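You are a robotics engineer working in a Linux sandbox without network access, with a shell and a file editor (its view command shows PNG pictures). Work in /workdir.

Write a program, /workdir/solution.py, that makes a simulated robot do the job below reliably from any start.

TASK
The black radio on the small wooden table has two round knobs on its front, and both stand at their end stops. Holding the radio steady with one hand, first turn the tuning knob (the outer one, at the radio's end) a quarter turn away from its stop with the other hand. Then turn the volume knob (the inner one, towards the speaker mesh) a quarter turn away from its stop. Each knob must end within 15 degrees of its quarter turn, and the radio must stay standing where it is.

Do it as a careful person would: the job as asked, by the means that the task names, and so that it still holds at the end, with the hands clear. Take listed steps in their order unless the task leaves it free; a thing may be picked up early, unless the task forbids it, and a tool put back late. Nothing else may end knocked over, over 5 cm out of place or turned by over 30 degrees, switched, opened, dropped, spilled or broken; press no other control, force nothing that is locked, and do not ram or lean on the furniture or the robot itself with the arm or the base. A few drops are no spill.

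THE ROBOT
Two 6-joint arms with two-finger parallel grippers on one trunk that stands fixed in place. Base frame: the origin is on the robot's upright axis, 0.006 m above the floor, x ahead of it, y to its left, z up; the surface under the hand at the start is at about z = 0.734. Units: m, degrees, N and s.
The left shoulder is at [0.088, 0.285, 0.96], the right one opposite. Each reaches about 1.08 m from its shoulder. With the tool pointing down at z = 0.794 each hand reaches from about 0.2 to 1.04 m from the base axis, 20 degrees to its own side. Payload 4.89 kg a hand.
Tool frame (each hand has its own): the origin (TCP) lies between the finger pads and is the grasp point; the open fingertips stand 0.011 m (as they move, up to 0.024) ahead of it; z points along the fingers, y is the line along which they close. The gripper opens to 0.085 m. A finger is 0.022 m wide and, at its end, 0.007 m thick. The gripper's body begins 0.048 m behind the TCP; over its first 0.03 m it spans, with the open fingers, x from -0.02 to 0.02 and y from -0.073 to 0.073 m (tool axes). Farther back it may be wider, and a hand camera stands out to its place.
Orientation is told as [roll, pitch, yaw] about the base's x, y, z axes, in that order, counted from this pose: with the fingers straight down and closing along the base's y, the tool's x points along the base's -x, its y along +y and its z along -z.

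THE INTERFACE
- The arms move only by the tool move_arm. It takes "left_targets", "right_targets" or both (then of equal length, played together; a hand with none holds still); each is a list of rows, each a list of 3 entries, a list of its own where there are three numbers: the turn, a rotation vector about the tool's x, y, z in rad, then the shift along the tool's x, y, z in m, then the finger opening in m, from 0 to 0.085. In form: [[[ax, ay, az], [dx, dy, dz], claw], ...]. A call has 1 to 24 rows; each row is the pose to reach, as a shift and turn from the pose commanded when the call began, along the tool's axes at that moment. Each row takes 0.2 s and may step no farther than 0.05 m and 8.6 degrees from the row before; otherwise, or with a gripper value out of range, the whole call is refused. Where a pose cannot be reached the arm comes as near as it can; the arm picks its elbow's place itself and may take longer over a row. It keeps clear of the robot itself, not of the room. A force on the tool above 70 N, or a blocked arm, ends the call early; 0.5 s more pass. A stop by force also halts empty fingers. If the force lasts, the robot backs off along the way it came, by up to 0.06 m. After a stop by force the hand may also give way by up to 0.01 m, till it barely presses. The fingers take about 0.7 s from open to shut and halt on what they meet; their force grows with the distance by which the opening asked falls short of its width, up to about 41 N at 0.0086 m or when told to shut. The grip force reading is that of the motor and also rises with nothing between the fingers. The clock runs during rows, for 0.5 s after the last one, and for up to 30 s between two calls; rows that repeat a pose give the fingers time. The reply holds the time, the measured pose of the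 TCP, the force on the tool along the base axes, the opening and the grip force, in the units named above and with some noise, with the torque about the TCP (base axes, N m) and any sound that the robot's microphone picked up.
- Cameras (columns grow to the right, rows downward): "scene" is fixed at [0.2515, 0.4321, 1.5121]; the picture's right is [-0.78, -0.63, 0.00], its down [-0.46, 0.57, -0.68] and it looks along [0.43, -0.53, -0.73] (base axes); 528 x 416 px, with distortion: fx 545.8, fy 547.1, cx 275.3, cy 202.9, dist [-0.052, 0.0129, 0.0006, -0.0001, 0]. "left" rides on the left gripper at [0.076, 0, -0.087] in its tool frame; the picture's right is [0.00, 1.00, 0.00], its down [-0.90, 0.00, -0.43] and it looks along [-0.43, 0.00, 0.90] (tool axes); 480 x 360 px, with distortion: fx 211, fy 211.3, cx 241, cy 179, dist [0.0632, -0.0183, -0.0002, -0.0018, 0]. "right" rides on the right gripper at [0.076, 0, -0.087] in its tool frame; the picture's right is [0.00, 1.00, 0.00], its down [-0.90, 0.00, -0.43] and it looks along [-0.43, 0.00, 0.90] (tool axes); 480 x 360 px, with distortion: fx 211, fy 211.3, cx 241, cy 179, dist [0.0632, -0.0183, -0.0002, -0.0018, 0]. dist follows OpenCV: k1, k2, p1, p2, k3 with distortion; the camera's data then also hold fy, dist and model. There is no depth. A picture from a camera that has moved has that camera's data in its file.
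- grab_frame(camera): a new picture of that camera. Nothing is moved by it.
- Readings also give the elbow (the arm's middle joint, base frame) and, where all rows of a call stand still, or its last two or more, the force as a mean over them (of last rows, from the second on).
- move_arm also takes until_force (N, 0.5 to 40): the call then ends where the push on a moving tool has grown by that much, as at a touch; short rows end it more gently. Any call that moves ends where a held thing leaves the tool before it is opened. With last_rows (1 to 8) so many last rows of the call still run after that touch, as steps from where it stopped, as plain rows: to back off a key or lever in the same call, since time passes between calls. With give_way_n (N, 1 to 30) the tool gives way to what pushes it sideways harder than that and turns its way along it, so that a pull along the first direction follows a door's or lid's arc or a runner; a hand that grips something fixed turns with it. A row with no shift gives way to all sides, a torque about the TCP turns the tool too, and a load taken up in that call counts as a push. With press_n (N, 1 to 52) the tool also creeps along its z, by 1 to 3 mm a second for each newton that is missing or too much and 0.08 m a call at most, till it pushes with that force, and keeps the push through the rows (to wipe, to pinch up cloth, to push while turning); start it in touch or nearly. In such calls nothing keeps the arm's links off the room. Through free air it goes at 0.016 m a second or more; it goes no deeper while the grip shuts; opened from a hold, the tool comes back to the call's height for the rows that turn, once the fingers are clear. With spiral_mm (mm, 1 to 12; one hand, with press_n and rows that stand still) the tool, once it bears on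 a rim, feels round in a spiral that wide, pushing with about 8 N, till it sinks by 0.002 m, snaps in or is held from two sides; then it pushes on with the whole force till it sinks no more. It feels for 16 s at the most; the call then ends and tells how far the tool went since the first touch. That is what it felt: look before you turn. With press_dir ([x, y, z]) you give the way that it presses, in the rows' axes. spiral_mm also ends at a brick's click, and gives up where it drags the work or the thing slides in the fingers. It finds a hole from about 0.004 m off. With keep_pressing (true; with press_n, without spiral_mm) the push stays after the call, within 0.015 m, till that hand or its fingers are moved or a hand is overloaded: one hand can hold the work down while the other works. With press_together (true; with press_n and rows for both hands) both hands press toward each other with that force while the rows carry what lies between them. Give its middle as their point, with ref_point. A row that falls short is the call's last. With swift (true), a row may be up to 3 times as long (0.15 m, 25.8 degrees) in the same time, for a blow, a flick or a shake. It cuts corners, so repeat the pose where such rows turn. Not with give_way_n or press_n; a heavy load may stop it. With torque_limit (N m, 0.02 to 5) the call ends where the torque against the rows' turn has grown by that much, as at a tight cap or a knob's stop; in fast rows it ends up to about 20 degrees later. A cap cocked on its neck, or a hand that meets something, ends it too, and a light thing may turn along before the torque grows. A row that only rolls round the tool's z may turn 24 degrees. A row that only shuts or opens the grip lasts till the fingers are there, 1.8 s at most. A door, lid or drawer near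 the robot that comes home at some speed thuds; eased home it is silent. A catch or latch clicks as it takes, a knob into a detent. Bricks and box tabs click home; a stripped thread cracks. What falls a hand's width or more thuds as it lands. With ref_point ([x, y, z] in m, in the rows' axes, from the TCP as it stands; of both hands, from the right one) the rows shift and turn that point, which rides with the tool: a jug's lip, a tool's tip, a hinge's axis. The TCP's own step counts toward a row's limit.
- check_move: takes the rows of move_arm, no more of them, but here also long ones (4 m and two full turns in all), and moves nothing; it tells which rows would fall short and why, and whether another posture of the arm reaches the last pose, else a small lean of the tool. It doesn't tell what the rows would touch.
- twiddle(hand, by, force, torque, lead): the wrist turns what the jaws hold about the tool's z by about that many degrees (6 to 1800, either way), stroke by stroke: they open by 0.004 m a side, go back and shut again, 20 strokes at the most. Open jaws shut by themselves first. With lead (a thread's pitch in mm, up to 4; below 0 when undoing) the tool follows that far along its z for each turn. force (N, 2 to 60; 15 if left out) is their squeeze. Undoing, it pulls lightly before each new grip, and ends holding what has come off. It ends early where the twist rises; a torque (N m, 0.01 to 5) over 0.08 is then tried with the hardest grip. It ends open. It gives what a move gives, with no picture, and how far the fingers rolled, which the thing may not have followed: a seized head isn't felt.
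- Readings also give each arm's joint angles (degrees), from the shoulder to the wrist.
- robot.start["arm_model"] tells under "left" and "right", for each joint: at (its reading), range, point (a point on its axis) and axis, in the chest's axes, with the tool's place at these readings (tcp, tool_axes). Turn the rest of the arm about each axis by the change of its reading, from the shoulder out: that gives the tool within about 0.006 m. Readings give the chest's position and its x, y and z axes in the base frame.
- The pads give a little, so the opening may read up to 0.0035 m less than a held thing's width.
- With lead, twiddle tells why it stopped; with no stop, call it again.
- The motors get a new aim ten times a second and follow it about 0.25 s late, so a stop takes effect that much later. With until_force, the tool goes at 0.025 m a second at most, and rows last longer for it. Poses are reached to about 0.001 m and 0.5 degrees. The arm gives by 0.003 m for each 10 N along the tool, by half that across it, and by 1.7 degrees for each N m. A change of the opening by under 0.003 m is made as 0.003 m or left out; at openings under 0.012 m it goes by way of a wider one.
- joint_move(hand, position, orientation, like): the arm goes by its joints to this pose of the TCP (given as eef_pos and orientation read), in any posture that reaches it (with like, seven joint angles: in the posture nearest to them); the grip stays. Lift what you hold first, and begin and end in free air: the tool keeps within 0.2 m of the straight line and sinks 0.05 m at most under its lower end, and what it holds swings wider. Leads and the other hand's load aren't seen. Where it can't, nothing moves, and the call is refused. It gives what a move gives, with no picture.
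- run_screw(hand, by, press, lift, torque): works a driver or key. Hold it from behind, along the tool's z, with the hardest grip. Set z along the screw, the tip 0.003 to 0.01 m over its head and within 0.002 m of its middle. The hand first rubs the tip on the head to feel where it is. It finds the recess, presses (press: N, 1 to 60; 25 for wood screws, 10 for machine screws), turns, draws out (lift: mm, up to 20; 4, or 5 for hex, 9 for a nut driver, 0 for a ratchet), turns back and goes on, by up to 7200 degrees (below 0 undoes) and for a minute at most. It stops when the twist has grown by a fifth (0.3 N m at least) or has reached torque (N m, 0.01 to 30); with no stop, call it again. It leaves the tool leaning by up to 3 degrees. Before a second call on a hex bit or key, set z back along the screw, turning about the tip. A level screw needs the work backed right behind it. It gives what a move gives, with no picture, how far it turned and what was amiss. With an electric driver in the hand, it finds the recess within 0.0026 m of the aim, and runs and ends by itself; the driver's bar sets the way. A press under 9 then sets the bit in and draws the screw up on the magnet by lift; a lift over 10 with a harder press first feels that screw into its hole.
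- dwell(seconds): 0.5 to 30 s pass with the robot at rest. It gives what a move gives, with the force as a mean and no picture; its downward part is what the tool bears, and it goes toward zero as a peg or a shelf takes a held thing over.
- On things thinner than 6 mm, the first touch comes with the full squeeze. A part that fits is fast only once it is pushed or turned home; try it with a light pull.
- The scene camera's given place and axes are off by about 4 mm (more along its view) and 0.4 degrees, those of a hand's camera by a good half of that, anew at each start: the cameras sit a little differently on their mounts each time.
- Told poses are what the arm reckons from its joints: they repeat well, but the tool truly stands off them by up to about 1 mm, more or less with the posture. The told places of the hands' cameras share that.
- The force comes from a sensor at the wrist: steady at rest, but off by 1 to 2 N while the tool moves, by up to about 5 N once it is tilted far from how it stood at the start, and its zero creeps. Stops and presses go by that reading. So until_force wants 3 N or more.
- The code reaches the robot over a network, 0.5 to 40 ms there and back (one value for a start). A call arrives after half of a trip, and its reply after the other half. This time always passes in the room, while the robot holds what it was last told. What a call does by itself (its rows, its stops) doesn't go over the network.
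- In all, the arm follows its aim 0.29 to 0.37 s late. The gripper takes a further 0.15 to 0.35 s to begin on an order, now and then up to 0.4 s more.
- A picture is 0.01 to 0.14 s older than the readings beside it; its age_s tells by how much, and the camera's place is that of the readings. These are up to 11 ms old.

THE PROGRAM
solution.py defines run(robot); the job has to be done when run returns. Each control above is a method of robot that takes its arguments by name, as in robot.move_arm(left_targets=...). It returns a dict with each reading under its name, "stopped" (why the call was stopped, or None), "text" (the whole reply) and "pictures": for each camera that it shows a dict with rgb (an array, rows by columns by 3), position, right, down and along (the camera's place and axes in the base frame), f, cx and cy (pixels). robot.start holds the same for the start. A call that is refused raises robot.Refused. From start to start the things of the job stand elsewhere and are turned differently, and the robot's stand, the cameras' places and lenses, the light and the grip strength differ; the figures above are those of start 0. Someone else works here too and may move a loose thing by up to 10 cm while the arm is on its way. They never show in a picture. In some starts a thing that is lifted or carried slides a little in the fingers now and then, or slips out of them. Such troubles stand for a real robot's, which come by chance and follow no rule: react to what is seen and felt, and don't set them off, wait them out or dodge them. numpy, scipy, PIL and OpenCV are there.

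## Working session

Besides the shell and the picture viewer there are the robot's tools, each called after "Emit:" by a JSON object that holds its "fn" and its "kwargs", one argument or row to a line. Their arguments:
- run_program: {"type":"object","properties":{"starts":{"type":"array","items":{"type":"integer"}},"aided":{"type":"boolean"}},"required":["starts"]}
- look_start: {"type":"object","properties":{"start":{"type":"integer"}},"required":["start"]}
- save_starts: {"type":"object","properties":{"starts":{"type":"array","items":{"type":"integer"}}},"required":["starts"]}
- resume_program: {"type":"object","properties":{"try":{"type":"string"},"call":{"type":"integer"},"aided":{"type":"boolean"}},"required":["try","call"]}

Start 0 reads:
clock: 0.0
left_eef_pos: [0.5305, 0.3806, 1.0087]
left_orientation: [0.0, 0.0, 0.0]
left_ft_force: [0.0, 0.0, 0.0]
left_wrist_torque: [0.0, 0.0, 0.0]
left_gripper_width: 0.0851
left_grasp_force: 0.0
left_joint angles: [-11.7, -2.1, 0.0, 112.1, 110.0, 90.0, -11.7]
left_elbow: [0.0462, 0.41, 1.3851]
right_eef_pos: [0.6351, -0.1923, 1.0168]
right_orientation: [0.0, -0.1, -0.1]
right_ft_force: [0.0, 0.0, 0.0]
right_wrist_torque: [0.0, 0.0, 0.0]
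right_gripper_width: 0.0851
right_grasp_force: 0.0
right_joint angles: [9.1, 17.3, 0.0, 88.5, 105.9, 90.0, 9.2]
right_elbow: [0.1841, -0.393, 1.3661]
chest position: [0.0, 0.0001, 0.9601]
chest axes: [[1.0, -0.0001, 0.0], [0.0001, 1.0, 0.0], [0.0, 0.0, 1.0]]
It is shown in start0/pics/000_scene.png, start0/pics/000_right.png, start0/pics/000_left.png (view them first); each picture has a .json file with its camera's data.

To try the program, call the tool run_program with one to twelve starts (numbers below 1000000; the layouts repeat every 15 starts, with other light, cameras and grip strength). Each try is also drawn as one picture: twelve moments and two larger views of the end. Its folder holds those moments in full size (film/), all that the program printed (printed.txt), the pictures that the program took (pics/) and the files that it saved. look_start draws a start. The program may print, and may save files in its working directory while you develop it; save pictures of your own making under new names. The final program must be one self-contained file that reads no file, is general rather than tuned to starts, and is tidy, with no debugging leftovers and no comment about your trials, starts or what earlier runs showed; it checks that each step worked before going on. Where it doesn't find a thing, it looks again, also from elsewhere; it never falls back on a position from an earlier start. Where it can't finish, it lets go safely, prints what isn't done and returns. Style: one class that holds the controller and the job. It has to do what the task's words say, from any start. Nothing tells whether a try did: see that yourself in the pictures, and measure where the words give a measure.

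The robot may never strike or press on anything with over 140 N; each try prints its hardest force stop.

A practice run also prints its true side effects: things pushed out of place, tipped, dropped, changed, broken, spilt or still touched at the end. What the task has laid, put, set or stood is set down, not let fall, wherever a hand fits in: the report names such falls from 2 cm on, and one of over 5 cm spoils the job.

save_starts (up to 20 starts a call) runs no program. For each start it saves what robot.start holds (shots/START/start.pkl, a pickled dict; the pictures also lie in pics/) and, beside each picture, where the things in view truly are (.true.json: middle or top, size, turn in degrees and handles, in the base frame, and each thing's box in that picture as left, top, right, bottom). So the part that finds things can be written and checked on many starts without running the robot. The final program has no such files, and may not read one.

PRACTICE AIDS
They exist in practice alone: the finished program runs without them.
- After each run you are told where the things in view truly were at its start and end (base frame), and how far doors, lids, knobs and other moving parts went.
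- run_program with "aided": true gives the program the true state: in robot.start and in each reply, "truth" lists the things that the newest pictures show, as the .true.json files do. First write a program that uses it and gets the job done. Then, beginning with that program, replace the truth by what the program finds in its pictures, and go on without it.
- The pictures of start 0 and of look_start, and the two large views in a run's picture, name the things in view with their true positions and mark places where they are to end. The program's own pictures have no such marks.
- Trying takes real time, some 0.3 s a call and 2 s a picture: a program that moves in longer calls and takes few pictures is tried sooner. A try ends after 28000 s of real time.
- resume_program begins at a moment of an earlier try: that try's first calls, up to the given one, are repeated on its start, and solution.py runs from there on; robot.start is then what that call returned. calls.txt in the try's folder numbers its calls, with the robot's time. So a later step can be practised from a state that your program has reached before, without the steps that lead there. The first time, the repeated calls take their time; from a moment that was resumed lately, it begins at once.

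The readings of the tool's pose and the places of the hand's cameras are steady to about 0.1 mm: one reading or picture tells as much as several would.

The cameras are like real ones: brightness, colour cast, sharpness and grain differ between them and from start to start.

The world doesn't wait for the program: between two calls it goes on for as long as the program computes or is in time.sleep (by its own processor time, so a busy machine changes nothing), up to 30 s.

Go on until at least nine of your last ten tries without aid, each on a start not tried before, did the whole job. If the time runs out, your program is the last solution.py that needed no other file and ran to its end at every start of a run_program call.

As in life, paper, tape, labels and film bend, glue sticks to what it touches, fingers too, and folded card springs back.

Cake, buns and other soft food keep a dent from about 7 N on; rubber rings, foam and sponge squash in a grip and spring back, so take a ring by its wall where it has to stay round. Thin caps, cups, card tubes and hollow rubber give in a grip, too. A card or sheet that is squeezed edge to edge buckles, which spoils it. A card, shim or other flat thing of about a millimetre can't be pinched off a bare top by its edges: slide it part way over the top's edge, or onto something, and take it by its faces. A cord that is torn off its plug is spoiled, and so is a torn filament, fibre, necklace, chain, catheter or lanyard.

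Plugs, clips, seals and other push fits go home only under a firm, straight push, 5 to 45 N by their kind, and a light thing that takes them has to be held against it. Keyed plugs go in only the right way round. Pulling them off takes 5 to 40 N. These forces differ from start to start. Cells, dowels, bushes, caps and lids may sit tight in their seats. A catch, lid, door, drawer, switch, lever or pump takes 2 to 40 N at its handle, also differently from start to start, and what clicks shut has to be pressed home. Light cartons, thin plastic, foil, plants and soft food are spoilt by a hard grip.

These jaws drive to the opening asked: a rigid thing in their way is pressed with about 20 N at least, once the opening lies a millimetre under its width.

```bash
cd /workdir; ls -laR . | head -50; cat start0/pics/*.json; nproc; python3 -c "import cv2, scipy, numpy; print(cv2.__version__, scipy.__version__, numpy.__version__)"
```

```text
.:
total 16
drwxr-xr-x  4 agent agent 4096 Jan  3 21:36 .
drwxr-xr-x 22 root  root  4096 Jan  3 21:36 ..
drwxr-xr-x  2 agent agent 4096 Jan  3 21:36 pics
drwxr-xr-x  3 agent agent 4096 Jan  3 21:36 start0

./pics:
total 8
drwxr-xr-x 2 agent agent 4096 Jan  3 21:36 .
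drwxr-xr-x 4 agent agent 4096 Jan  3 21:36 ..

./start0:
total 12
drwxr-xr-x 3 agent agent 4096 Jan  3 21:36 .
drwxr-xr-x 4 agent agent 4096 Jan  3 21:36 ..
drwxr-xr-x 2 agent agent 4096 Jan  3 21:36 pics

./start0/pics:
total 772
drwxr-xr-x 2 agent agent   4096 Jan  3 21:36 .
drwxr-xr-x 3 agent agent   4096 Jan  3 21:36 ..
-rw-r--r-- 1 agent agent    275 Jan  1  1970 000_left.json
-rw-r--r-- 1 agent agent 257366 Jan  1  1970 000_left.png
-rw-r--r-- 1 agent agent    276 Jan  1  1970 000_right.json
-rw-r--r-- 1 agent agent 238592 Jan  1  1970 000_right.png
-rw-r--r-- 1 agent agent    277 Jan  1  1970 000_scene.json
-rw-r--r-- 1 agent agent 269877 Jan  1  1970 000_scene.png
{"position": [0.4546, 0.3806, 1.0953], "right": [0.0011, 1.0, -0.0001], "down": [0.9028, -0.001, 0.4301], "along": [0.4301, -0.0007, -0.9028], "f": 211.0, "cx": 241.0, "cy": 179.0, "fy": 211.3, "dist": [0.0632, -0.0183, -0.0002, -0.0018, 0], "model": "radial", "age_s": 0.04}{"position": [0.5595, -0.1913, 1.1028], "right": [0.0021, 1.0, 0.0002], "down": [0.9024, -0.002, 0.4309], "along": [0.4309, -0.0007, -0.9024], "f": 211.0, "cx": 241.0, "cy": 179.0, "fy": 211.3, "dist": [0.0632, -0.0183, -0.0002, -0.0018, 0], "model": "radial", "age_s": 0.031}{"position": [0.2515, 0.4321, 1.5121], "right": [-0.7785, -0.6277, 0.0], "down": [-0.4596, 0.5699, -0.6811], "along": [0.4276, -0.5302, -0.7322], "f": 545.8, "cx": 275.3, "cy": 202.9, "fy": 547.1, "dist": [-0.052, 0.0129, 0.0006, -0.0001, 0], "model": "radial", "age_s": 0.109}2
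4.12.0 1.16.1 2.3.5
```

View /workdir/start0/pics/000_scene.png

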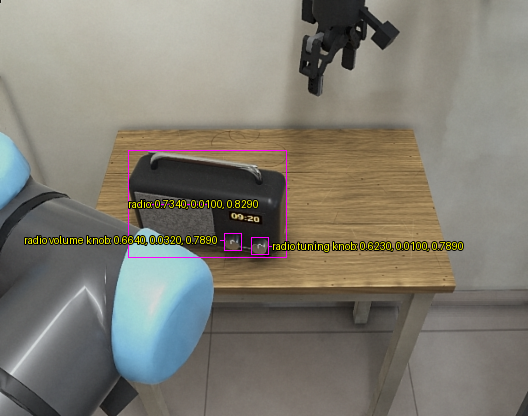

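View /workdir/start0/pics/000_right.png

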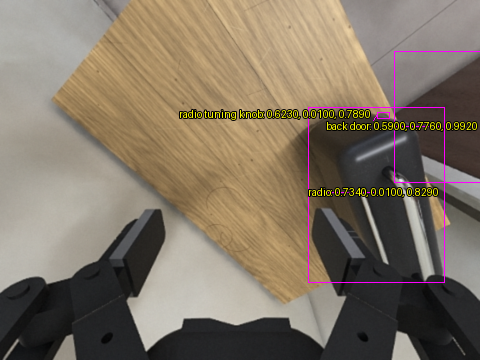

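View /workdir/start0/pics/000_left.png

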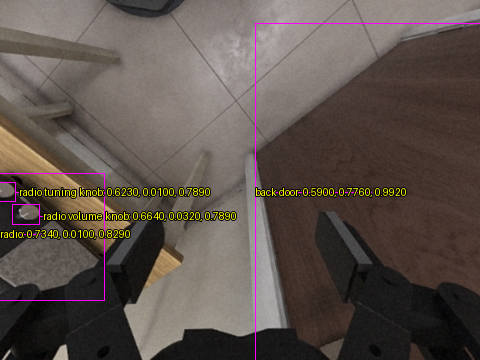

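Emit:
{"fn": "save_starts", "kwargs": {
  "starts": [0,1,2,3,4,5,6,7,8,9,10,11,12,13,14,15,16,17,18,19]
}}

```text
shots/0: start.pkl, pics/000_scene.true.json, pics/000_right.true.json, pics/000_left.true.json
shots/1: start.pkl, pics/000_scene.true.json, pics/000_right.true.json, pics/000_left.true.json
shots/2: start.pkl, pics/000_scene.true.json, pics/000_right.true.json, pics/000_left.true.json
shots/3: start.pkl, pics/000_scene.true.json, pics/000_right.true.json, pics/000_left.true.json
shots/4: start.pkl, pics/000_scene.true.json, pics/000_right.true.json, pics/000_left.true.json
shots/5: start.pkl, pics/000_scene.true.json, pics/000_right.true.json, pics/000_left.true.json
shots/6: start.pkl, pics/000_scene.true.json, pics/000_right.true.json, pics/000_left.true.json
shots/7: start.pkl, pics/000_scene.true.json, pics/000_right.true.json, pics/000_left.true.json
shots/8: start.pkl, pics/000_scene.true.json, pics/000_right.true.json, pics/000_left.true.json
shots/9: start.pkl, pics/000_scene.true.json, pics/000_right.true.json, pics/000_left.true.json
shots/10: start.pkl, pics/000_scene.true.json, pics/000_right.true.json, pics/000_left.true.json
shots/11: start.pkl, pics/000_scene.true.json, pics/000_right.true.json, pics/000_left.true.json
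shots/12: start.pkl, pics/000_scene.true.json, pics/000_right.true.json, pics/000_left.true.json
shots/13: start.pkl, pics/000_scene.true.json, pics/000_right.true.json, pics/000_left.true.json
shots/14: start.pkl, pics/000_scene.true.json, pics/000_right.true.json, pics/000_left.true.json
shots/15: start.pkl, pics/000_scene.true.json, pics/000_right.true.json, pics/000_left.true.json
shots/16: start.pkl, pics/000_scene.true.json, pics/000_right.true.json, pics/000_left.true.json
shots/17: start.pkl, pics/000_scene.true.json, pics/000_right.true.json, pics/000_left.true.json
shots/18: start.pkl, pics/000_scene.true.json, pics/000_right.true.json, pics/000_left.true.json
shots/19: start.pkl, pics/000_scene.true.json, pics/000_right.true.json, pics/000_left.true.json
```

```bash
cd /workdir; ls shots/0 shots/0/pics; cat shots/0/pics/*.true.json; python3 -c "
import pickle, pprint
s=pickle.load(open('shots/0/start.pkl','rb'))
for k,v in s.items():
    if k=='pictures':
        for c,p in v.items(): print(c,{a:(b if a!='rgb' else b.shape) for a,b in p.items()})
    else: print(k); pprint.pprint(v,width=200)
"
```

```text
shots/0:
pics
start.pkl

shots/0/pics:
000_left.json
000_left.png
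000_left.true.json
000_right.json
000_right.png
000_right.true.json
000_scene.json
000_scene.png
000_scene.true.json
{"time_s": 0.0, "things": [{"name": "radio", "centre": [0.734, 0.01, 0.829], "size": [0.26, 0.086, 0.192], "yaw": -152.0, "tilt": 0, "foot_top_z": [0.733, 0.925], "handles": [[0.734, 0.01, 0.917]], "box": [-9, 173, 104, 300]}, {"name": "radio tuning knob", "centre": [0.623, 0.01, 0.789], "handles": [[0.622, 0.011, 0.789]], "moves": "turns", "axis": [0.46, -0.89, 0.0], "pivot": [0.627, 0.003, 0.789], "now": 0.0, "shut_open": [0.0, 270.0], "box": [-8, 182, 15, 201]}, {"name": "radio volume knob", "centre": [0.664, 0.032, 0.789], "handles": [[0.664, 0.033, 0.789]], "moves": "turns", "axis": [0.46, -0.89, 0.0], "pivot": [0.668, 0.024, 0.789], "now": 0.0, "shut_open": [0.0, 270.0], "box": [12, 204, 39, 224]}, {"name": "back door", "centre": [0.59, 0.776, 0.992], "handles": [[0.699, 0.514, 0.972]], "moves": "turns", "axis": [0.0, 0.0, -1.0], "pivot": [0.324, 1.065, 0.994], "now": 0.0, "shut_open": [0.0, 100.0], "box": [255, 23, 488, 364]}]}{"time_s": 0.0, "things": [{"name": "radio", "centre": [0.734, 0.01, 0.829], "size": [0.26, 0.086, 0.192], "yaw": -152.0, "tilt": 0, "foot_top_z": [0.733, 0.925], "handles": [[0.734, 0.01, 0.917]], "box": [308, 107, 444, 282]}, {"name": "radio tuning knob", "centre": [0.623, 0.01, 0.789], "handles": [[0.622, 0.011, 0.789]], "moves": "turns", "axis": [0.46, -0.89, 0.0], "pivot": [0.627, 0.003, 0.789], "now": 0.0, "shut_open": [0.0, 270.0], "box": [377, 112, 389, 118]}, {"name": "radio volume knob", "centre": [0.664, 0.032, 0.789], "handles": [[0.664, 0.033, 0.789]], "moves": "turns", "axis": [0.46, -0.89, 0.0], "pivot": [0.668, 0.024, 0.789], "now": 0.0, "shut_open": [0.0, 270.0]}, {"name": "back door", "centre": [0.59, 0.776,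 0.992], "handles": [[0.699, 0.514, 0.972]], "moves": "turns", "axis": [0.0, 0.0, -1.0], "pivot": [0.324, 1.065, 0.994], "now": 0.0, "shut_open": [0.0, 100.0], "box": [394, 51, 488, 182]}]}{"time_s": 0.0, "things": [{"name": "radio", "centre": [0.734, 0.01, 0.829], "size": [0.26, 0.086, 0.192], "yaw": -152.0, "tilt": 0, "foot_top_z": [0.733, 0.925], "handles": [[0.734, 0.01, 0.917]], "box": [128, 150, 286, 257]}, {"name": "radio tuning knob", "centre": [0.623, 0.01, 0.789], "handles": [[0.622, 0.011, 0.789]], "moves": "turns", "axis": [0.46, -0.89, 0.0], "pivot": [0.627, 0.003, 0.789], "now": 0.0, "shut_open": [0.0, 270.0], "box": [251, 237, 268, 254]}, {"name": "radio volume knob", "centre": [0.664, 0.032, 0.789], "handles": [[0.664, 0.033, 0.789]], "moves": "turns", "axis": [0.46, -0.89, 0.0], "pivot": [0.668, 0.024, 0.789], "now": 0.0, "shut_open": [0.0, 270.0], "box": [224, 233, 241, 250]}, {"name": "back door", "centre": [0.59, 0.776, 0.992], "handles": [[0.699, 0.514, 0.972]], "moves": "turns", "axis": [0.0, 0.0, -1.0], "pivot": [0.324, 1.065, 0.994], "now": 0.0, "shut_open": [0.0, 100.0]}]}stopped
None
text
('clock: 0.0\n'
 'left_eef_pos: [0.5305, 0.3806, 1.0087]\n'
 'left_orientation: [0.0, 0.0, 0.0]\n'
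 'left_ft_force: [0.0, 0.0, 0.0]\n'
 'left_wrist_torque: [0.0, 0.0, 0.0]\n'
 'left_gripper_width: 0.0851\n'
 'left_grasp_force: 0.0\n'
 'left_joint angles: [-11.7, -2.1, 0.0, 112.1, 110.0, 90.0, -11.7]\n'
 'left_elbow: [0.0462, 0.41, 1.3851]\n'
 'right_eef_pos: [0.6351, -0.1923, 1.0168]\n'
 'right_orientation: [0.0, -0.1, -0.1]\n'
 'right_ft_force: [0.0, 0.0, 0.0]\n'
 'right_wrist_torque: [0.0, 0.0, 0.0]\n'
 'right_gripper_width: 0.0851\n'
 'right_grasp_force: 0.0\n'
 'right_joint angles: [9.1, 17.3, 0.0, 88.5, 105.9, 90.0, 9.2]\n'
 'right_elbow: [0.1841, -0.393, 1.3661]\n'
 'chest position: [0.0, 0.0001, 0.9601]\n'
 'chest axes: [[1.0, -0.0001, 0.0], [0.0001, 1.0, 0.0], [0.0, 0.0, 1.0]]')
clock
0.0
left_eef_pos
[0.5305, 0.3806, 1.0087]
left_orientation
[0.0, 0.0, 0.0]
left_ft_force
[0.0, 0.0, 0.0]
left_wrist_torque
[0.0, 0.0, 0.0]
left_gripper_width
0.0851
left_grasp_force
0.0
left_joint angles
[-11.7, -2.1, 0.0, 112.1, 110.0, 90.0, -11.7]
left_elbow
[0.0462, 0.41, 1.3851]
right_eef_pos
[0.6351, -0.1923, 1.0168]
right_orientation
[0.0, -0.1, -0.1]
right_ft_force
[0.0, 0.0, 0.0]
right_wrist_torque
[0.0, 0.0, 0.0]
right_gripper_width
0.0851
right_grasp_force
0.0
right_joint angles
[9.1, 17.3, 0.0, 88.5, 105.9, 90.0, 9.2]
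right_elbow
[0.1841, -0.393, 1.3661]
chest position
[0.0, 0.0001, 0.9601]
chest axes
[[1.0, -0.0001, 0.0], [0.0001, 1.0, 0.0], [0.0, 0.0, 1.0]]
scene {'position': array([0.2515, 0.4321, 1.5121]), 'right': array([-0.7785, -0.6277,  0.    ]), 'down': array([-0.4596,  0.5699, -0.6811]), 'along': array([ 0.4276, -0.5302, -0.7322]), 'f': 545.8, 'cx': 275.3, 'cy': 202.9, 'fy': 547.1, 'dist': array([-0.052 ,  0.0129,  0.0006, -0.0001,  0.    ]), 'model': 'radial', 'age_s': 0.109, 'rgb': (416, 528, 3)}
right {'position': array([ 0.5595, -0.1913,  1.1028]), 'right': array([2.1e-03, 1.0e+00, 2.0e-04]), 'down': array([ 0.9024, -0.002 ,  0.4309]), 'along': array([ 4.309e-01, -7.000e-04, -9.024e-01]), 'f': 211.0, 'cx': 241.0, 'cy': 179.0, 'fy': 211.3, 'dist': array([ 0.0632, -0.0183, -0.0002, -0.0018,  0.    ]), 'model': 'radial', 'age_s': 0.031, 'rgb': (360, 480, 3)}
left {'position': array([0.4546, 0.3806, 1.0953]), 'right': array([ 1.1e-03,  1.0e+00, -1.0e-04]), 'down': array([ 0.9028, -0.001 ,  0.4301]), 'along': array([ 4.301e-01, -7.000e-04, -9.028e-01]), 'f': 211.0, 'cx': 241.0, 'cy': 179.0, 'fy': 211.3, 'dist': array([ 0.0632, -0.0183, -0.0002, -0.0018,  0.    ]), 'model': 'radial', 'age_s': 0.04, 'rgb': (360, 480, 3)}
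arm_model
{'left': {'at': [-11.71, -2.11, 0.0, 112.09, 109.96, 89.99, -11.72],
          'axis': [[0.0, 0.0, -1.0], [-0.203, 0.9792, 0.0], [0.0, 0.0, 0.0], [-0.203, 0.9792, 0.0], [0.203, -0.9792, 0.0], [0.9792, 0.203, -0.0003], [0.0003, 0.0003, 1.0]],
          'point': [[0.06, 0.42, 0.0], [0.088, 0.2849, 0.0], [0.088, 0.2849, 0.0], [0.0461, 0.41, 0.4247], [0.4068, 0.4848, 0.2908], [0.4326, 0.3604, 0.2908], [0.5305, 0.3807, 0.1908]],
          'range': [[-170.0, 170.0], [-95.0, 112.0], [0.0, 0.0], [2.0, 164.0], [-66.0, 273.0], [-170.0, 170.0], [-175.0, 175.0]],
          'slides': [False, False, False, False, False, False, False],
          'tcp': [0.5305, 0.3806, 0.0487],
          'tool_axes': [[-1.0, 0.0001, 0.0003], [0.0001, 1.0, -0.0003], [-0.0003, -0.0003, -1.0]]},
 'right': {'at': [9.1, 17.34, 0.0, 88.5, 105.9, 90.01, 9.17],
           'axis': [[0.0, 0.0, 1.0], [-0.1582, 0.9874, 0.0], [0.0, 0.0, 0.0], [-0.1582, 0.9874, 0.0], [0.1582, -0.9874, 0.0], [-0.9874, -0.1582, -0.001], [0.001, 0.0, -1.0]],
           'point': [[0.06, -0.42, 0.0], [0.0382, -0.2837, 0.0], [0.0382, -0.2837, 0.0], [0.184, -0.3931, 0.4057], [0.5563, -0.3334, 0.2987], [0.5363, -0.208, 0.2987], [0.6351, -0.1922, 0.1988]],
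           'range': [[-170.0, 170.0], [-95.0, 112.0], [0.0, 0.0], [2.0, 164.0], [-66.0, 273.0], [-170.0, 170.0], [-175.0, 175.0]],
           'slides': [False, False, False, False, False, False, False],
           'tcp': [0.6352, -0.1922, 0.0567],
           'tool_axes': [[-1.0, 0.0012, -0.001], [0.0012, 1.0, 0.0], [0.001, 0.0, -1.0]]}}
```

```bash
cd /workdir; python3 -c "
from PIL import Image
for part in range(2):
    W=Image.new('RGB',(528*3,416*3))
    for i in range(9):
        W.paste(Image.open(f'shots/{i+9*part}/pics/000_scene.png'),((i%3)*528,(i//3)*416))
    W.save(f'm{part}.png')
"
```

```text
(no output)
```

View /workdir/m0.png

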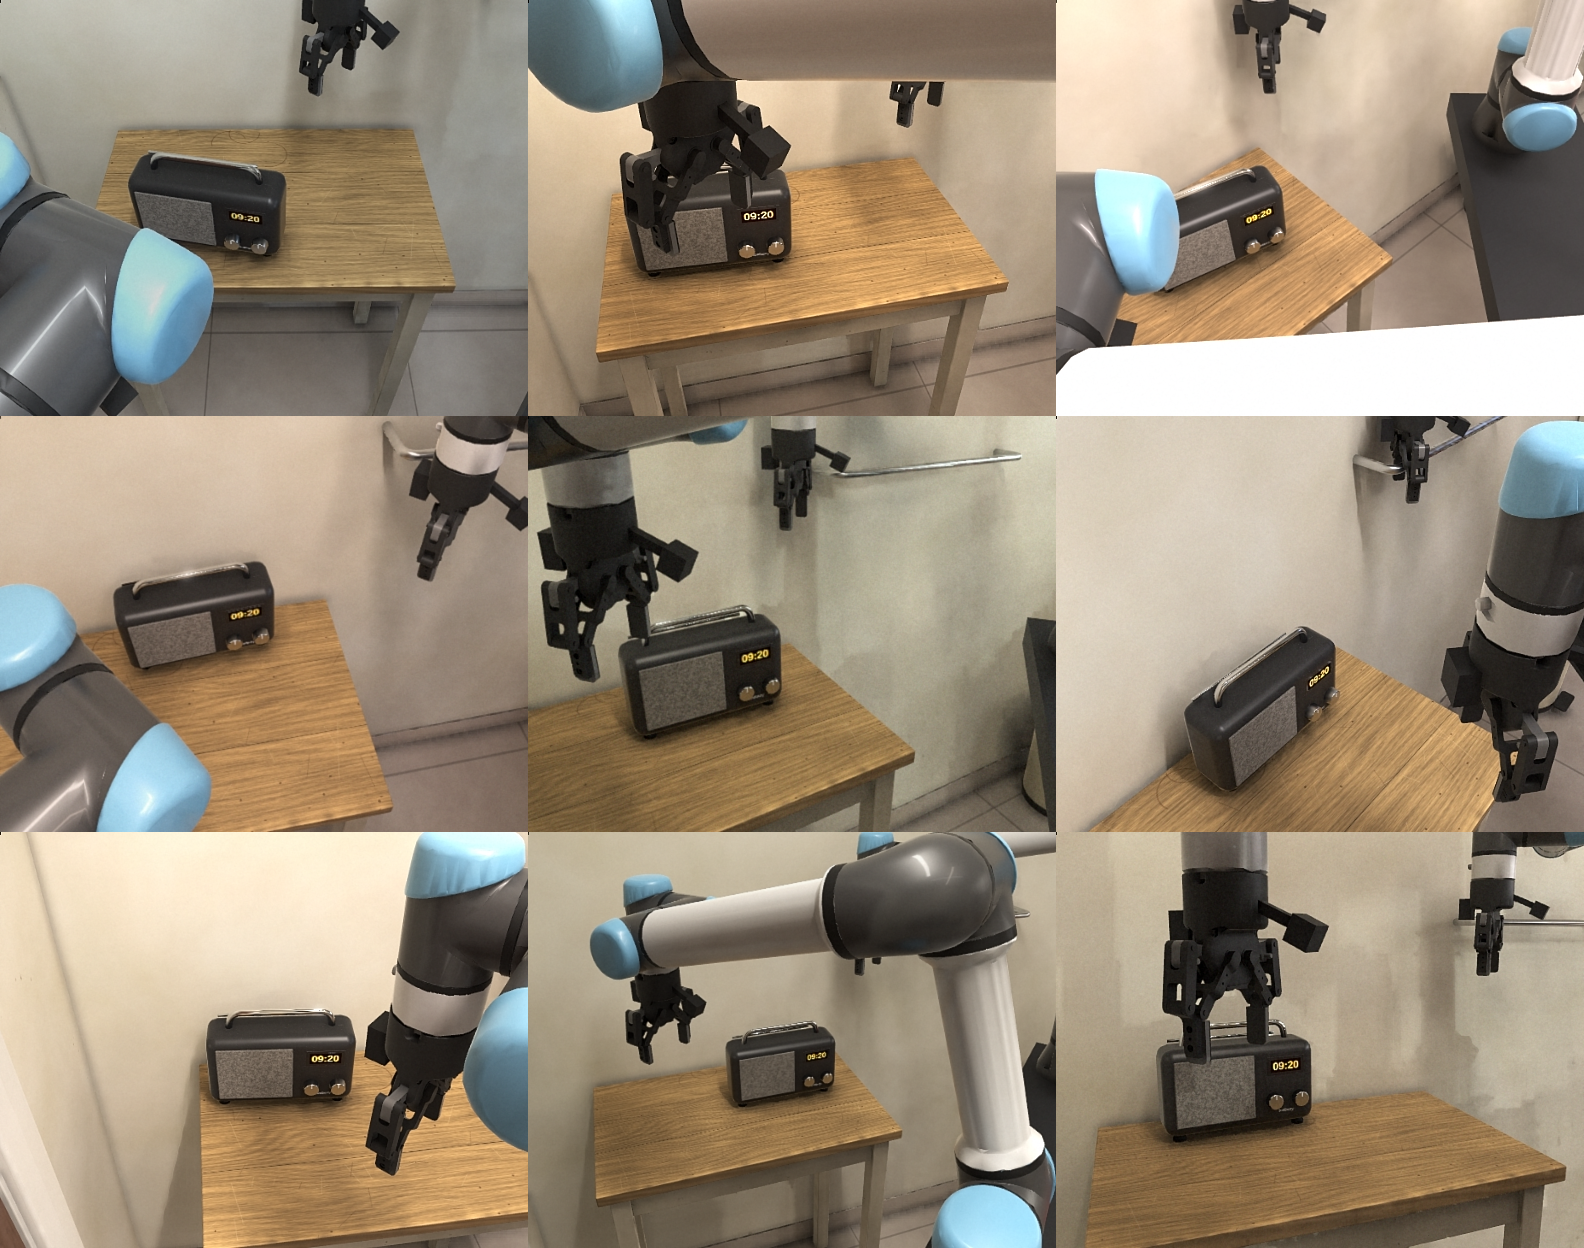

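View /workdir/m1.png

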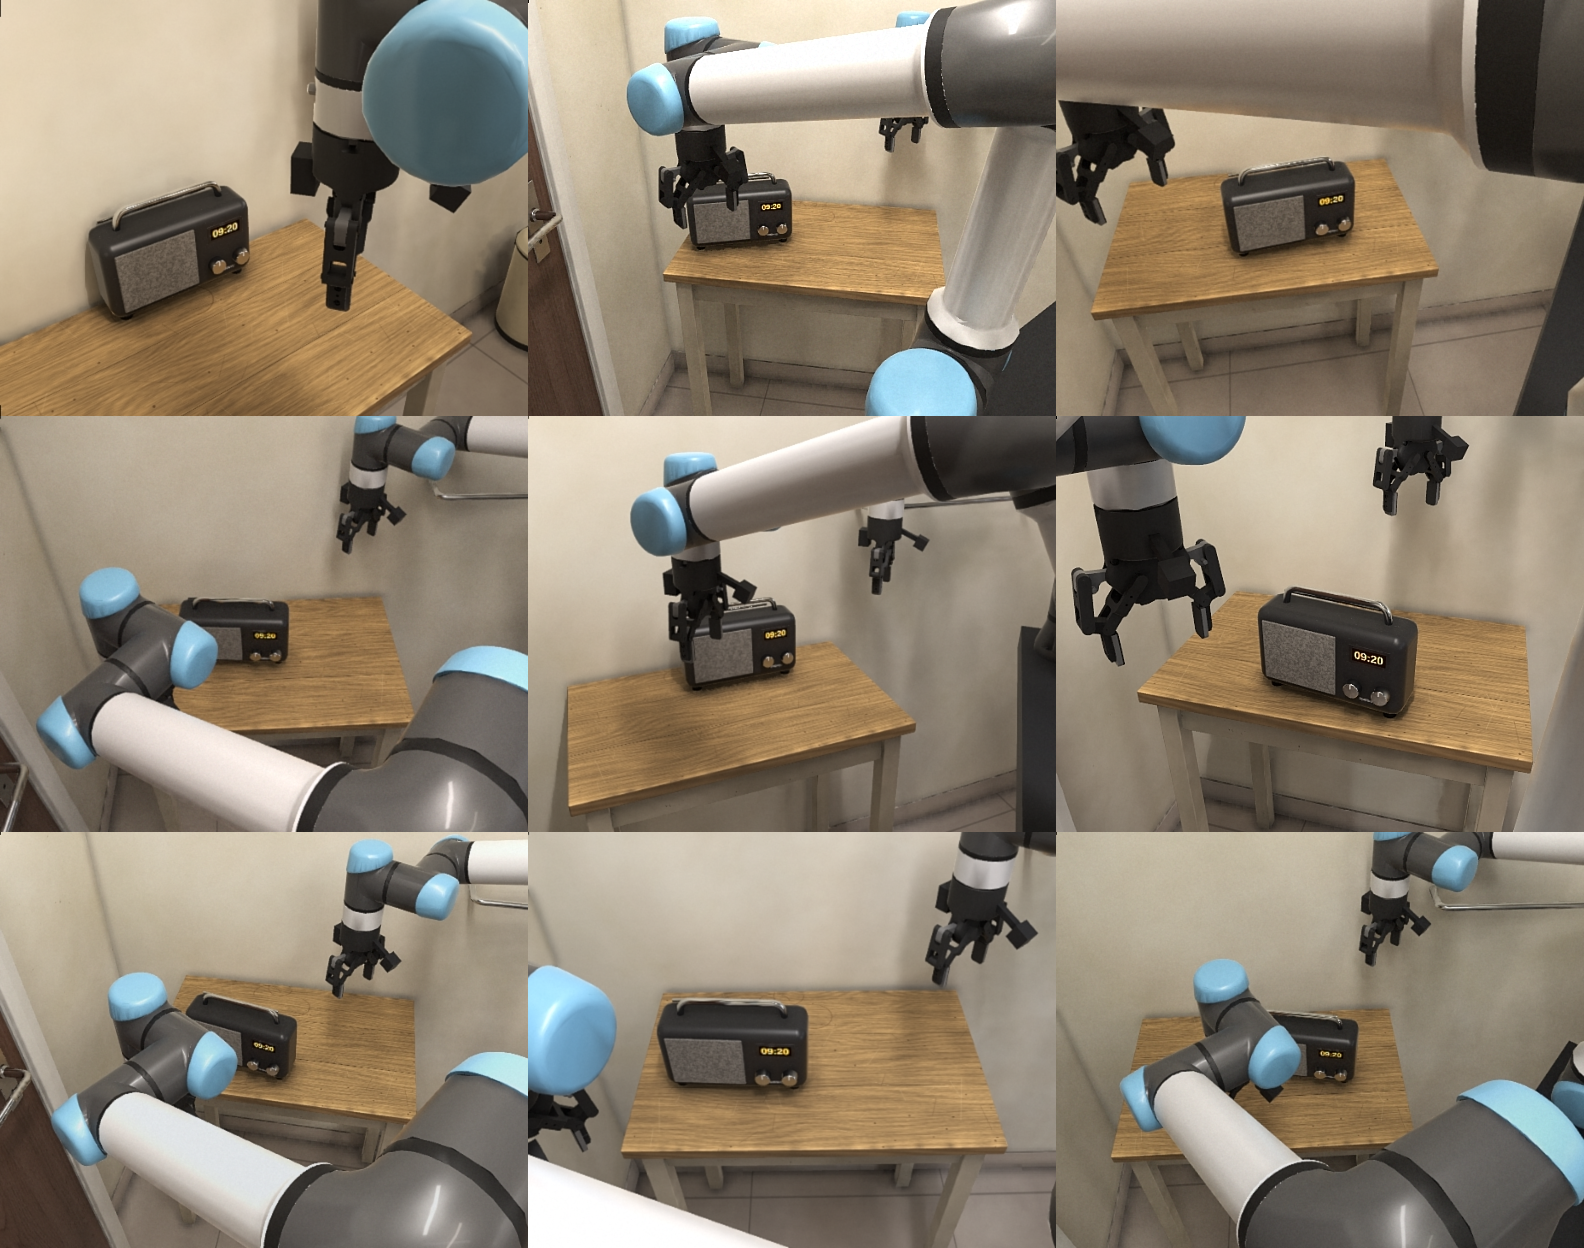

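```bash
cd /workdir; cat > summ.py <<'E'
import pickle, json, numpy as np, sys,glob
for i in sorted(int(p.split('/')[1]) for p in glob.glob('shots/*')):
    s=pickle.load(open(f'shots/{i}/start.pkl','rb'))
    t={}
    for c in ('scene','left','right'):
        for x in json.load(open(f'shots/{i}/pics/000_{c}.true.json'))['things']: t[x['name']]=x
    r=t['radio'];a=t['radio tuning knob'];b=t['radio volume knob']
    y=np.radians(r['yaw']);R=np.array([[np.cos(y),np.sin(y),0],[-np.sin(y),np.cos(y),0],[0,0,1]])
    o=np.array(r['centre']);o[2]=r['foot_top_z'][0]
    print(i,r['centre'],r['size'],r['yaw'],r['foot_top_z'],'h',(R@(r['handles'][0]-o)).round(3),'T',(R@(a['centre']-o)).round(3),(R@(a['pivot']-o)).round(3),(R@a['axis']).round(1),a['now'],a['shut_open'],'V',(R@(b['centre']-o)).round(3),(R@b['axis']).round(1),b['now'],b['shut_open'])
    print('     ',s['left_eef_pos'],s['left_orientation'],s['right_eef_pos'],s['right_orientation'],s['chest position'],s['pictures']['scene']['position'],s['pictures']['scene']['f'],[k for k in t if 'radio' not in k])
E
python3 summ.py
```

```text
0 [0.734, 0.01, 0.829] [0.26, 0.086, 0.192] -152.0 [0.733, 0.925] h [0.    0.    0.184] T [ 0.098 -0.052  0.056] [ 0.098 -0.044  0.056] [0. 1. 0.] 0.0 [0.0, 270.0] V [ 0.051 -0.052  0.056] [0. 1. 0.] 0.0 [0.0, 270.0]
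      [0.5305, 0.3806, 1.0087] [0.0, 0.0, 0.0] [0.6351, -0.1923, 1.0168] [0.0, -0.1, -0.1] [0.0, 0.0001, 0.9601] [0.2515 0.4321 1.5121] 545.8 ['back door']
1 [0.797, 0.162, 0.844] [0.26, 0.086, 0.192] -131.0 [0.748, 0.94] h [0.    0.    0.184] T [ 0.098 -0.052  0.056] [ 0.099 -0.044  0.056] [0. 1. 0.] 0.0 [0.0, 270.0] V [ 0.052 -0.052  0.056] [0. 1. 0.] 0.0 [0.0, 270.0]
      [0.5542, 0.3643, 1.0661] [0.0, 0.0, 0.0] [0.5572, -0.0609, 1.0213] [0.1, 0.0, 0.0] [-0.0001, -0.0, 0.9599] [0.2266 0.6285 1.3676] 545.8 []
2 [0.643, -0.118, 0.835] [0.26, 0.086, 0.192] -149.0 [0.739, 0.931] h [0.    0.    0.184] T [ 0.099 -0.05   0.055] [ 0.099 -0.042  0.055] [-0.  1.  0.] 0.0 [0.0, 270.0] V [ 0.052 -0.051  0.055] [-0.  1.  0.] 0.0 [0.0, 270.0]
      [0.6829, 0.277, 1.0484] [0.0, 0.0, 0.1] [0.5397, -0.3278, 1.0023] [-0.1, 0.0, 0.1] [-0.0002, -0.0, 0.96] [0.4197 0.4897 1.5496] 545.8 []
3 [0.785, -0.211, 0.843] [0.26, 0.086, 0.192] -136.0 [0.747, 0.939] h [0.    0.    0.184] T [ 0.1   -0.051  0.056] [ 0.1   -0.042  0.056] [-0.  1.  0.] 0.0 [0.0, 270.0] V [ 0.053 -0.051  0.056] [-0.  1.  0.] 0.0 [0.0, 270.0]
      [0.6271, 0.14, 0.9914] [0.0, -0.1, 0.0] [0.4485, -0.3364, 1.0363] [0.0, 0.0, 0.0] [0.0001, 0.0, 0.9599] [0.3737 0.2437 1.5464] 545.8 []
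4 [0.71, -0.11, 0.84] [0.26, 0.086, 0.192] -136.0 [0.744, 0.936] h [0.    0.    0.184] T [ 0.099 -0.051  0.056] [ 0.099 -0.043  0.056] [-0.  1.  0.] 0.0 [0.0, 270.0] V [ 0.053 -0.052  0.056] [-0.  1.  0.] 0.0 [0.0, 270.0]
      [0.6464, 0.1894, 1.0363] [0.0, 0.0, -0.1] [0.6119, -0.3079, 1.0455] [0.0, 0.0, 0.0] [-0.0, -0.0001, 0.96] [0.3296 0.5946 1.2919] 545.8 []
5 [0.759, -0.214, 0.838] [0.26, 0.086, 0.192] -138.0 [0.742, 0.934] h [0.    0.    0.184] T [ 0.098 -0.052  0.056] [ 0.098 -0.044  0.056] [0. 1. 0.] 0.0 [0.0, 270.0] V [ 0.052 -0.052  0.056] [0. 1. 0.] 0.0 [0.0, 270.0]
      [0.554, 0.0835, 1.0487] [-0.1, 0.0, 0.0] [0.4918, -0.4616, 1.063] [0.0, 0.2, 0.0] [0.0002, -0.0003, 0.9599] [0.7513 0.3795 1.4592] 545.8 []
6 [0.926, 0.107, 0.832] [0.26, 0.086, 0.192] -139.0 [0.736, 0.928] h [0.    0.    0.184] T [ 0.099 -0.052  0.056] [ 0.099 -0.043  0.056] [0. 1. 0.] 0.0 [0.0, 270.0] V [ 0.052 -0.052  0.056] [0. 1. 0.] 0.0 [0.0, 270.0]
      [0.5842, 0.3276, 1.0335] [0.0, 0.0, 0.0] [0.5357, -0.1656, 1.0471] [0.0, 0.0, 0.0] [0.0, -0.0001, 0.9598] [0.4524 0.7027 1.4416] 545.8 []
7 [0.659, -0.033, 0.84] [0.26, 0.086, 0.192] -128.0 [0.744, 0.936] h [0.    0.    0.184] T [ 0.098 -0.051  0.056] [ 0.099 -0.043  0.056] [0. 1. 0.] 0.0 [0.0, 270.0] V [ 0.051 -0.051  0.056] [0. 1. 0.] 0.0 [0.0, 270.0]
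      [0.6672, 0.314, 1.0271] [0.0, 0.1, 0.0] [0.5219, -0.2023, 1.0568] [0.0, -0.1, 0.3] [0.0001, 0.0002, 0.9602] [-0.0062  0.9136  1.4914] 545.8 []
8 [0.888, 0.015, 0.839] [0.26, 0.086, 0.192] -129.0 [0.743, 0.935] h [0.    0.    0.184] T [ 0.1   -0.052  0.056] [ 0.099 -0.043  0.056] [-0.  1.  0.] 0.0 [0.0, 270.0] V [ 0.052 -0.052  0.056] [-0.  1.  0.] 0.0 [0.0, 270.0]
      [0.6431, 0.3603, 0.9834] [0.0, -0.1, 0.0] [0.5122, -0.2277, 1.0205] [0.0, 0.1, 0.0] [-0.0001, 0.0001, 0.96] [0.3457 0.7709 1.0849] 545.8 []
9 [0.852, -0.086, 0.841] [0.26, 0.086, 0.192] -130.0 [0.745, 0.937] h [0.    0.    0.184] T [ 0.099 -0.051  0.056] [ 0.098 -0.043  0.056] [0. 1. 0.] 0.0 [0.0, 270.0] V [ 0.052 -0.051  0.056] [0. 1. 0.] 0.0 [0.0, 270.0]
      [0.5382, 0.1581, 1.037] [0.0, 0.0, 0.0] [0.586, -0.281, 1.0311] [0.1, 0.0, -0.1] [-0.0, -0.0001, 0.9599] [0.5016 0.5646 1.357 ] 532.1 []
10 [0.852, 0.148, 0.827] [0.26, 0.086, 0.192] -119.0 [0.731, 0.923] h [0.    0.    0.184] T [ 0.098 -0.052  0.055] [ 0.099 -0.044  0.055] [0. 1. 0.] 0.0 [0.0, 270.0] V [ 0.051 -0.052  0.055] [0. 1. 0.] 0.0 [0.0, 270.0]
      [0.5064, 0.4228, 1.0544] [0.0, -0.1, 0.0] [0.6062, -0.1655, 0.9988] [0.0, 0.0, -0.1] [0.0001, -0.0, 0.96] [-0.1935  0.7927  1.4766] 545.8 ['back door lever']
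11 [0.672, -0.003, 0.843] [0.26, 0.086, 0.192] -131.0 [0.747, 0.939] h [0.    0.    0.184] T [ 0.099 -0.052  0.056] [ 0.099 -0.042  0.056] [0. 1. 0.] 0.0 [0.0, 270.0] V [ 0.052 -0.051  0.056] [0. 1. 0.] 0.0 [0.0, 270.0]
      [0.6543, 0.3275, 1.0699] [0.0, 0.0, -0.1] [0.5086, -0.2351, 1.0362] [0.0, 0.0, -0.1] [0.0, 0.0, 0.96] [0.2018 0.5785 1.4013] 461.3 []
12 [0.821, 0.006, 0.835] [0.26, 0.086, 0.192] -139.0 [0.739, 0.931] h [0.    0.    0.184] T [ 0.1   -0.051  0.056] [ 0.099 -0.043  0.056] [-0.  1.  0.] 0.0 [0.0, 270.0] V [ 0.052 -0.051  0.056] [-0.  1.  0.] 0.0 [0.0, 270.0]
      [0.6383, 0.3723, 1.016] [0.1, 0.0, 0.0] [0.6653, -0.2458, 1.036] [0.0, 0.0, 0.0] [-0.0001, -0.0, 0.9601] [0.1263 0.602  1.7629] 545.8 ['back door lever']
13 [0.777, -0.142, 0.84] [0.26, 0.086, 0.192] -138.0 [0.744, 0.936] h [0.    0.    0.184] T [ 0.099 -0.051  0.056] [ 0.099 -0.043  0.056] [-0.  1.  0.] 0.0 [0.0, 270.0] V [ 0.052 -0.051  0.056] [-0.  1.  0.] 0.0 [0.0, 270.0]
      [0.6833, 0.1623, 0.9799] [0.0, 0.0, 0.1] [0.4848, -0.2819, 0.9646] [0.2, 0.1, 0.0] [-0.0, -0.0, 0.96] [0.2529 0.867  1.3644] 545.8 []
14 [0.631, 0.009, 0.842] [0.26, 0.086, 0.192] -151.0 [0.746, 0.938] h [0.    0.    0.184] T [ 0.098 -0.052  0.056] [ 0.098 -0.044  0.056] [0. 1. 0.] 0.0 [0.0, 270.0] V [ 0.052 -0.051  0.056] [0. 1. 0.] 0.0 [0.0, 270.0]
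      [0.5173, 0.3208, 1.0163] [0.0, 0.0, 0.0] [0.6397, -0.1514, 1.0488] [0.0, -0.1, 0.0] [0.0002, -0.0, 0.96] [0.011  0.4658 1.3085] 545.8 []
15 [0.734, 0.01, 0.846] [0.26, 0.086, 0.192] -152.0 [0.75, 0.942] h [0.    0.    0.184] T [ 0.098 -0.052  0.056] [ 0.098 -0.044  0.056] [0. 1. 0.] 0.0 [0.0, 270.0] V [ 0.051 -0.052  0.056] [0. 1. 0.] 0.0 [0.0, 270.0]
      [0.5154, 0.3399, 0.9963] [0.0, 0.0, 0.0] [0.5423, -0.1421, 1.0287] [0.0, 0.0, 0.0] [0.0001, 0.0001, 0.9601] [-0.0178  0.5634  1.7464] 545.8 ['back door lever', 'back door']
16 [0.797, 0.162, 0.845] [0.26, 0.086, 0.192] -131.0 [0.749, 0.941] h [0.    0.    0.184] T [ 0.098 -0.052  0.056] [ 0.099 -0.044  0.056] [0. 1. 0.] 0.0 [0.0, 270.0] V [ 0.052 -0.052  0.056] [0. 1. 0.] 0.0 [0.0, 270.0]
      [0.5945, 0.5225, 1.044] [0.0, 0.0, 0.0] [0.5509, -0.1029, 1.0244] [0.0, 0.0, 0.1] [-0.0, -0.0001, 0.9599] [0.1752 0.5039 1.5348] 545.8 ['back door lever', 'back door']
17 [0.643, -0.118, 0.827] [0.26, 0.086, 0.192] -149.0 [0.731, 0.923] h [0.    0.    0.184] T [ 0.099 -0.05   0.056] [ 0.099 -0.042  0.056] [-0.  1.  0.] 0.0 [0.0, 270.0] V [ 0.052 -0.051  0.056] [-0.  1.  0.] 0.0 [0.0, 270.0]
      [0.5395, 0.1528, 0.9709] [0.0, 0.0, 0.0] [0.5538, -0.2937, 1.0313] [-0.1, 0.0, 0.0] [0.0001, -0.0, 0.96] [0.0629 0.5052 1.756 ] 545.8 []
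18 [0.785, -0.211, 0.834] [0.26, 0.086, 0.192] -136.0 [0.738, 0.93] h [0.    0.    0.184] T [ 0.1   -0.051  0.056] [ 0.1   -0.042  0.056] [-0.  1.  0.] 0.0 [0.0, 270.0] V [ 0.053 -0.051  0.056] [-0.  1.  0.] 0.0 [0.0, 270.0]
      [0.6421, 0.0777, 0.9897] [0.0, 0.0, 0.0] [0.4151, -0.3766, 1.0227] [0.0, 0.0, -0.1] [-0.0, 0.0001, 0.9601] [0.3792 0.5723 1.079 ] 545.8 []
19 [0.71, -0.11, 0.834] [0.26, 0.086, 0.192] -136.0 [0.738, 0.93] h [0.    0.    0.184] T [ 0.099 -0.051  0.056] [ 0.099 -0.043  0.056] [-0.  1.  0.] 0.0 [0.0, 270.0] V [ 0.053 -0.052  0.056] [-0.  1.  0.] 0.0 [0.0, 270.0]
      [0.5713, 0.1974, 0.96] [0.0, 0.0, 0.0] [0.5056, -0.2419, 1.0494] [0.0, -0.1, 0.0] [0.0, -0.0001, 0.96] [0.3547 0.6713 1.0263] 543.1 []
```

```bash
cd /workdir; python3 -c "
from PIL import Image
import json
W=Image.new('RGB',(1600,1200))
for k,i in enumerate([14,9,5,8]):
    b=[t for t in json.load(open(f'shots/{i}/pics/000_scene.true.json'))['things'] if t['name']=='radio'][0]['box']
    cx,cy=(b[0]+b[2])//2,(b[1]+b[3])//2
    W.paste(Image.open(f'shots/{i}/pics/000_scene.png').crop((cx-100,cy-75,cx+100,cy+75)).resize((800,600),Image.BICUBIC),((k%2)*800,(k//2)*600))
W.save('z.png')
W=Image.new('RGB',(400*4,300*4))
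for i in range(8):
  for j,c in enumerate(['left','right']):
    W.paste(Image.open(f'shots/{i+1}/pics/000_{c}.png').resize((400,300)),(((2*i+j)%4)*400,((2*i+j)//4)*300))
W.save('h.png')
"
```

```text
(no output)
```

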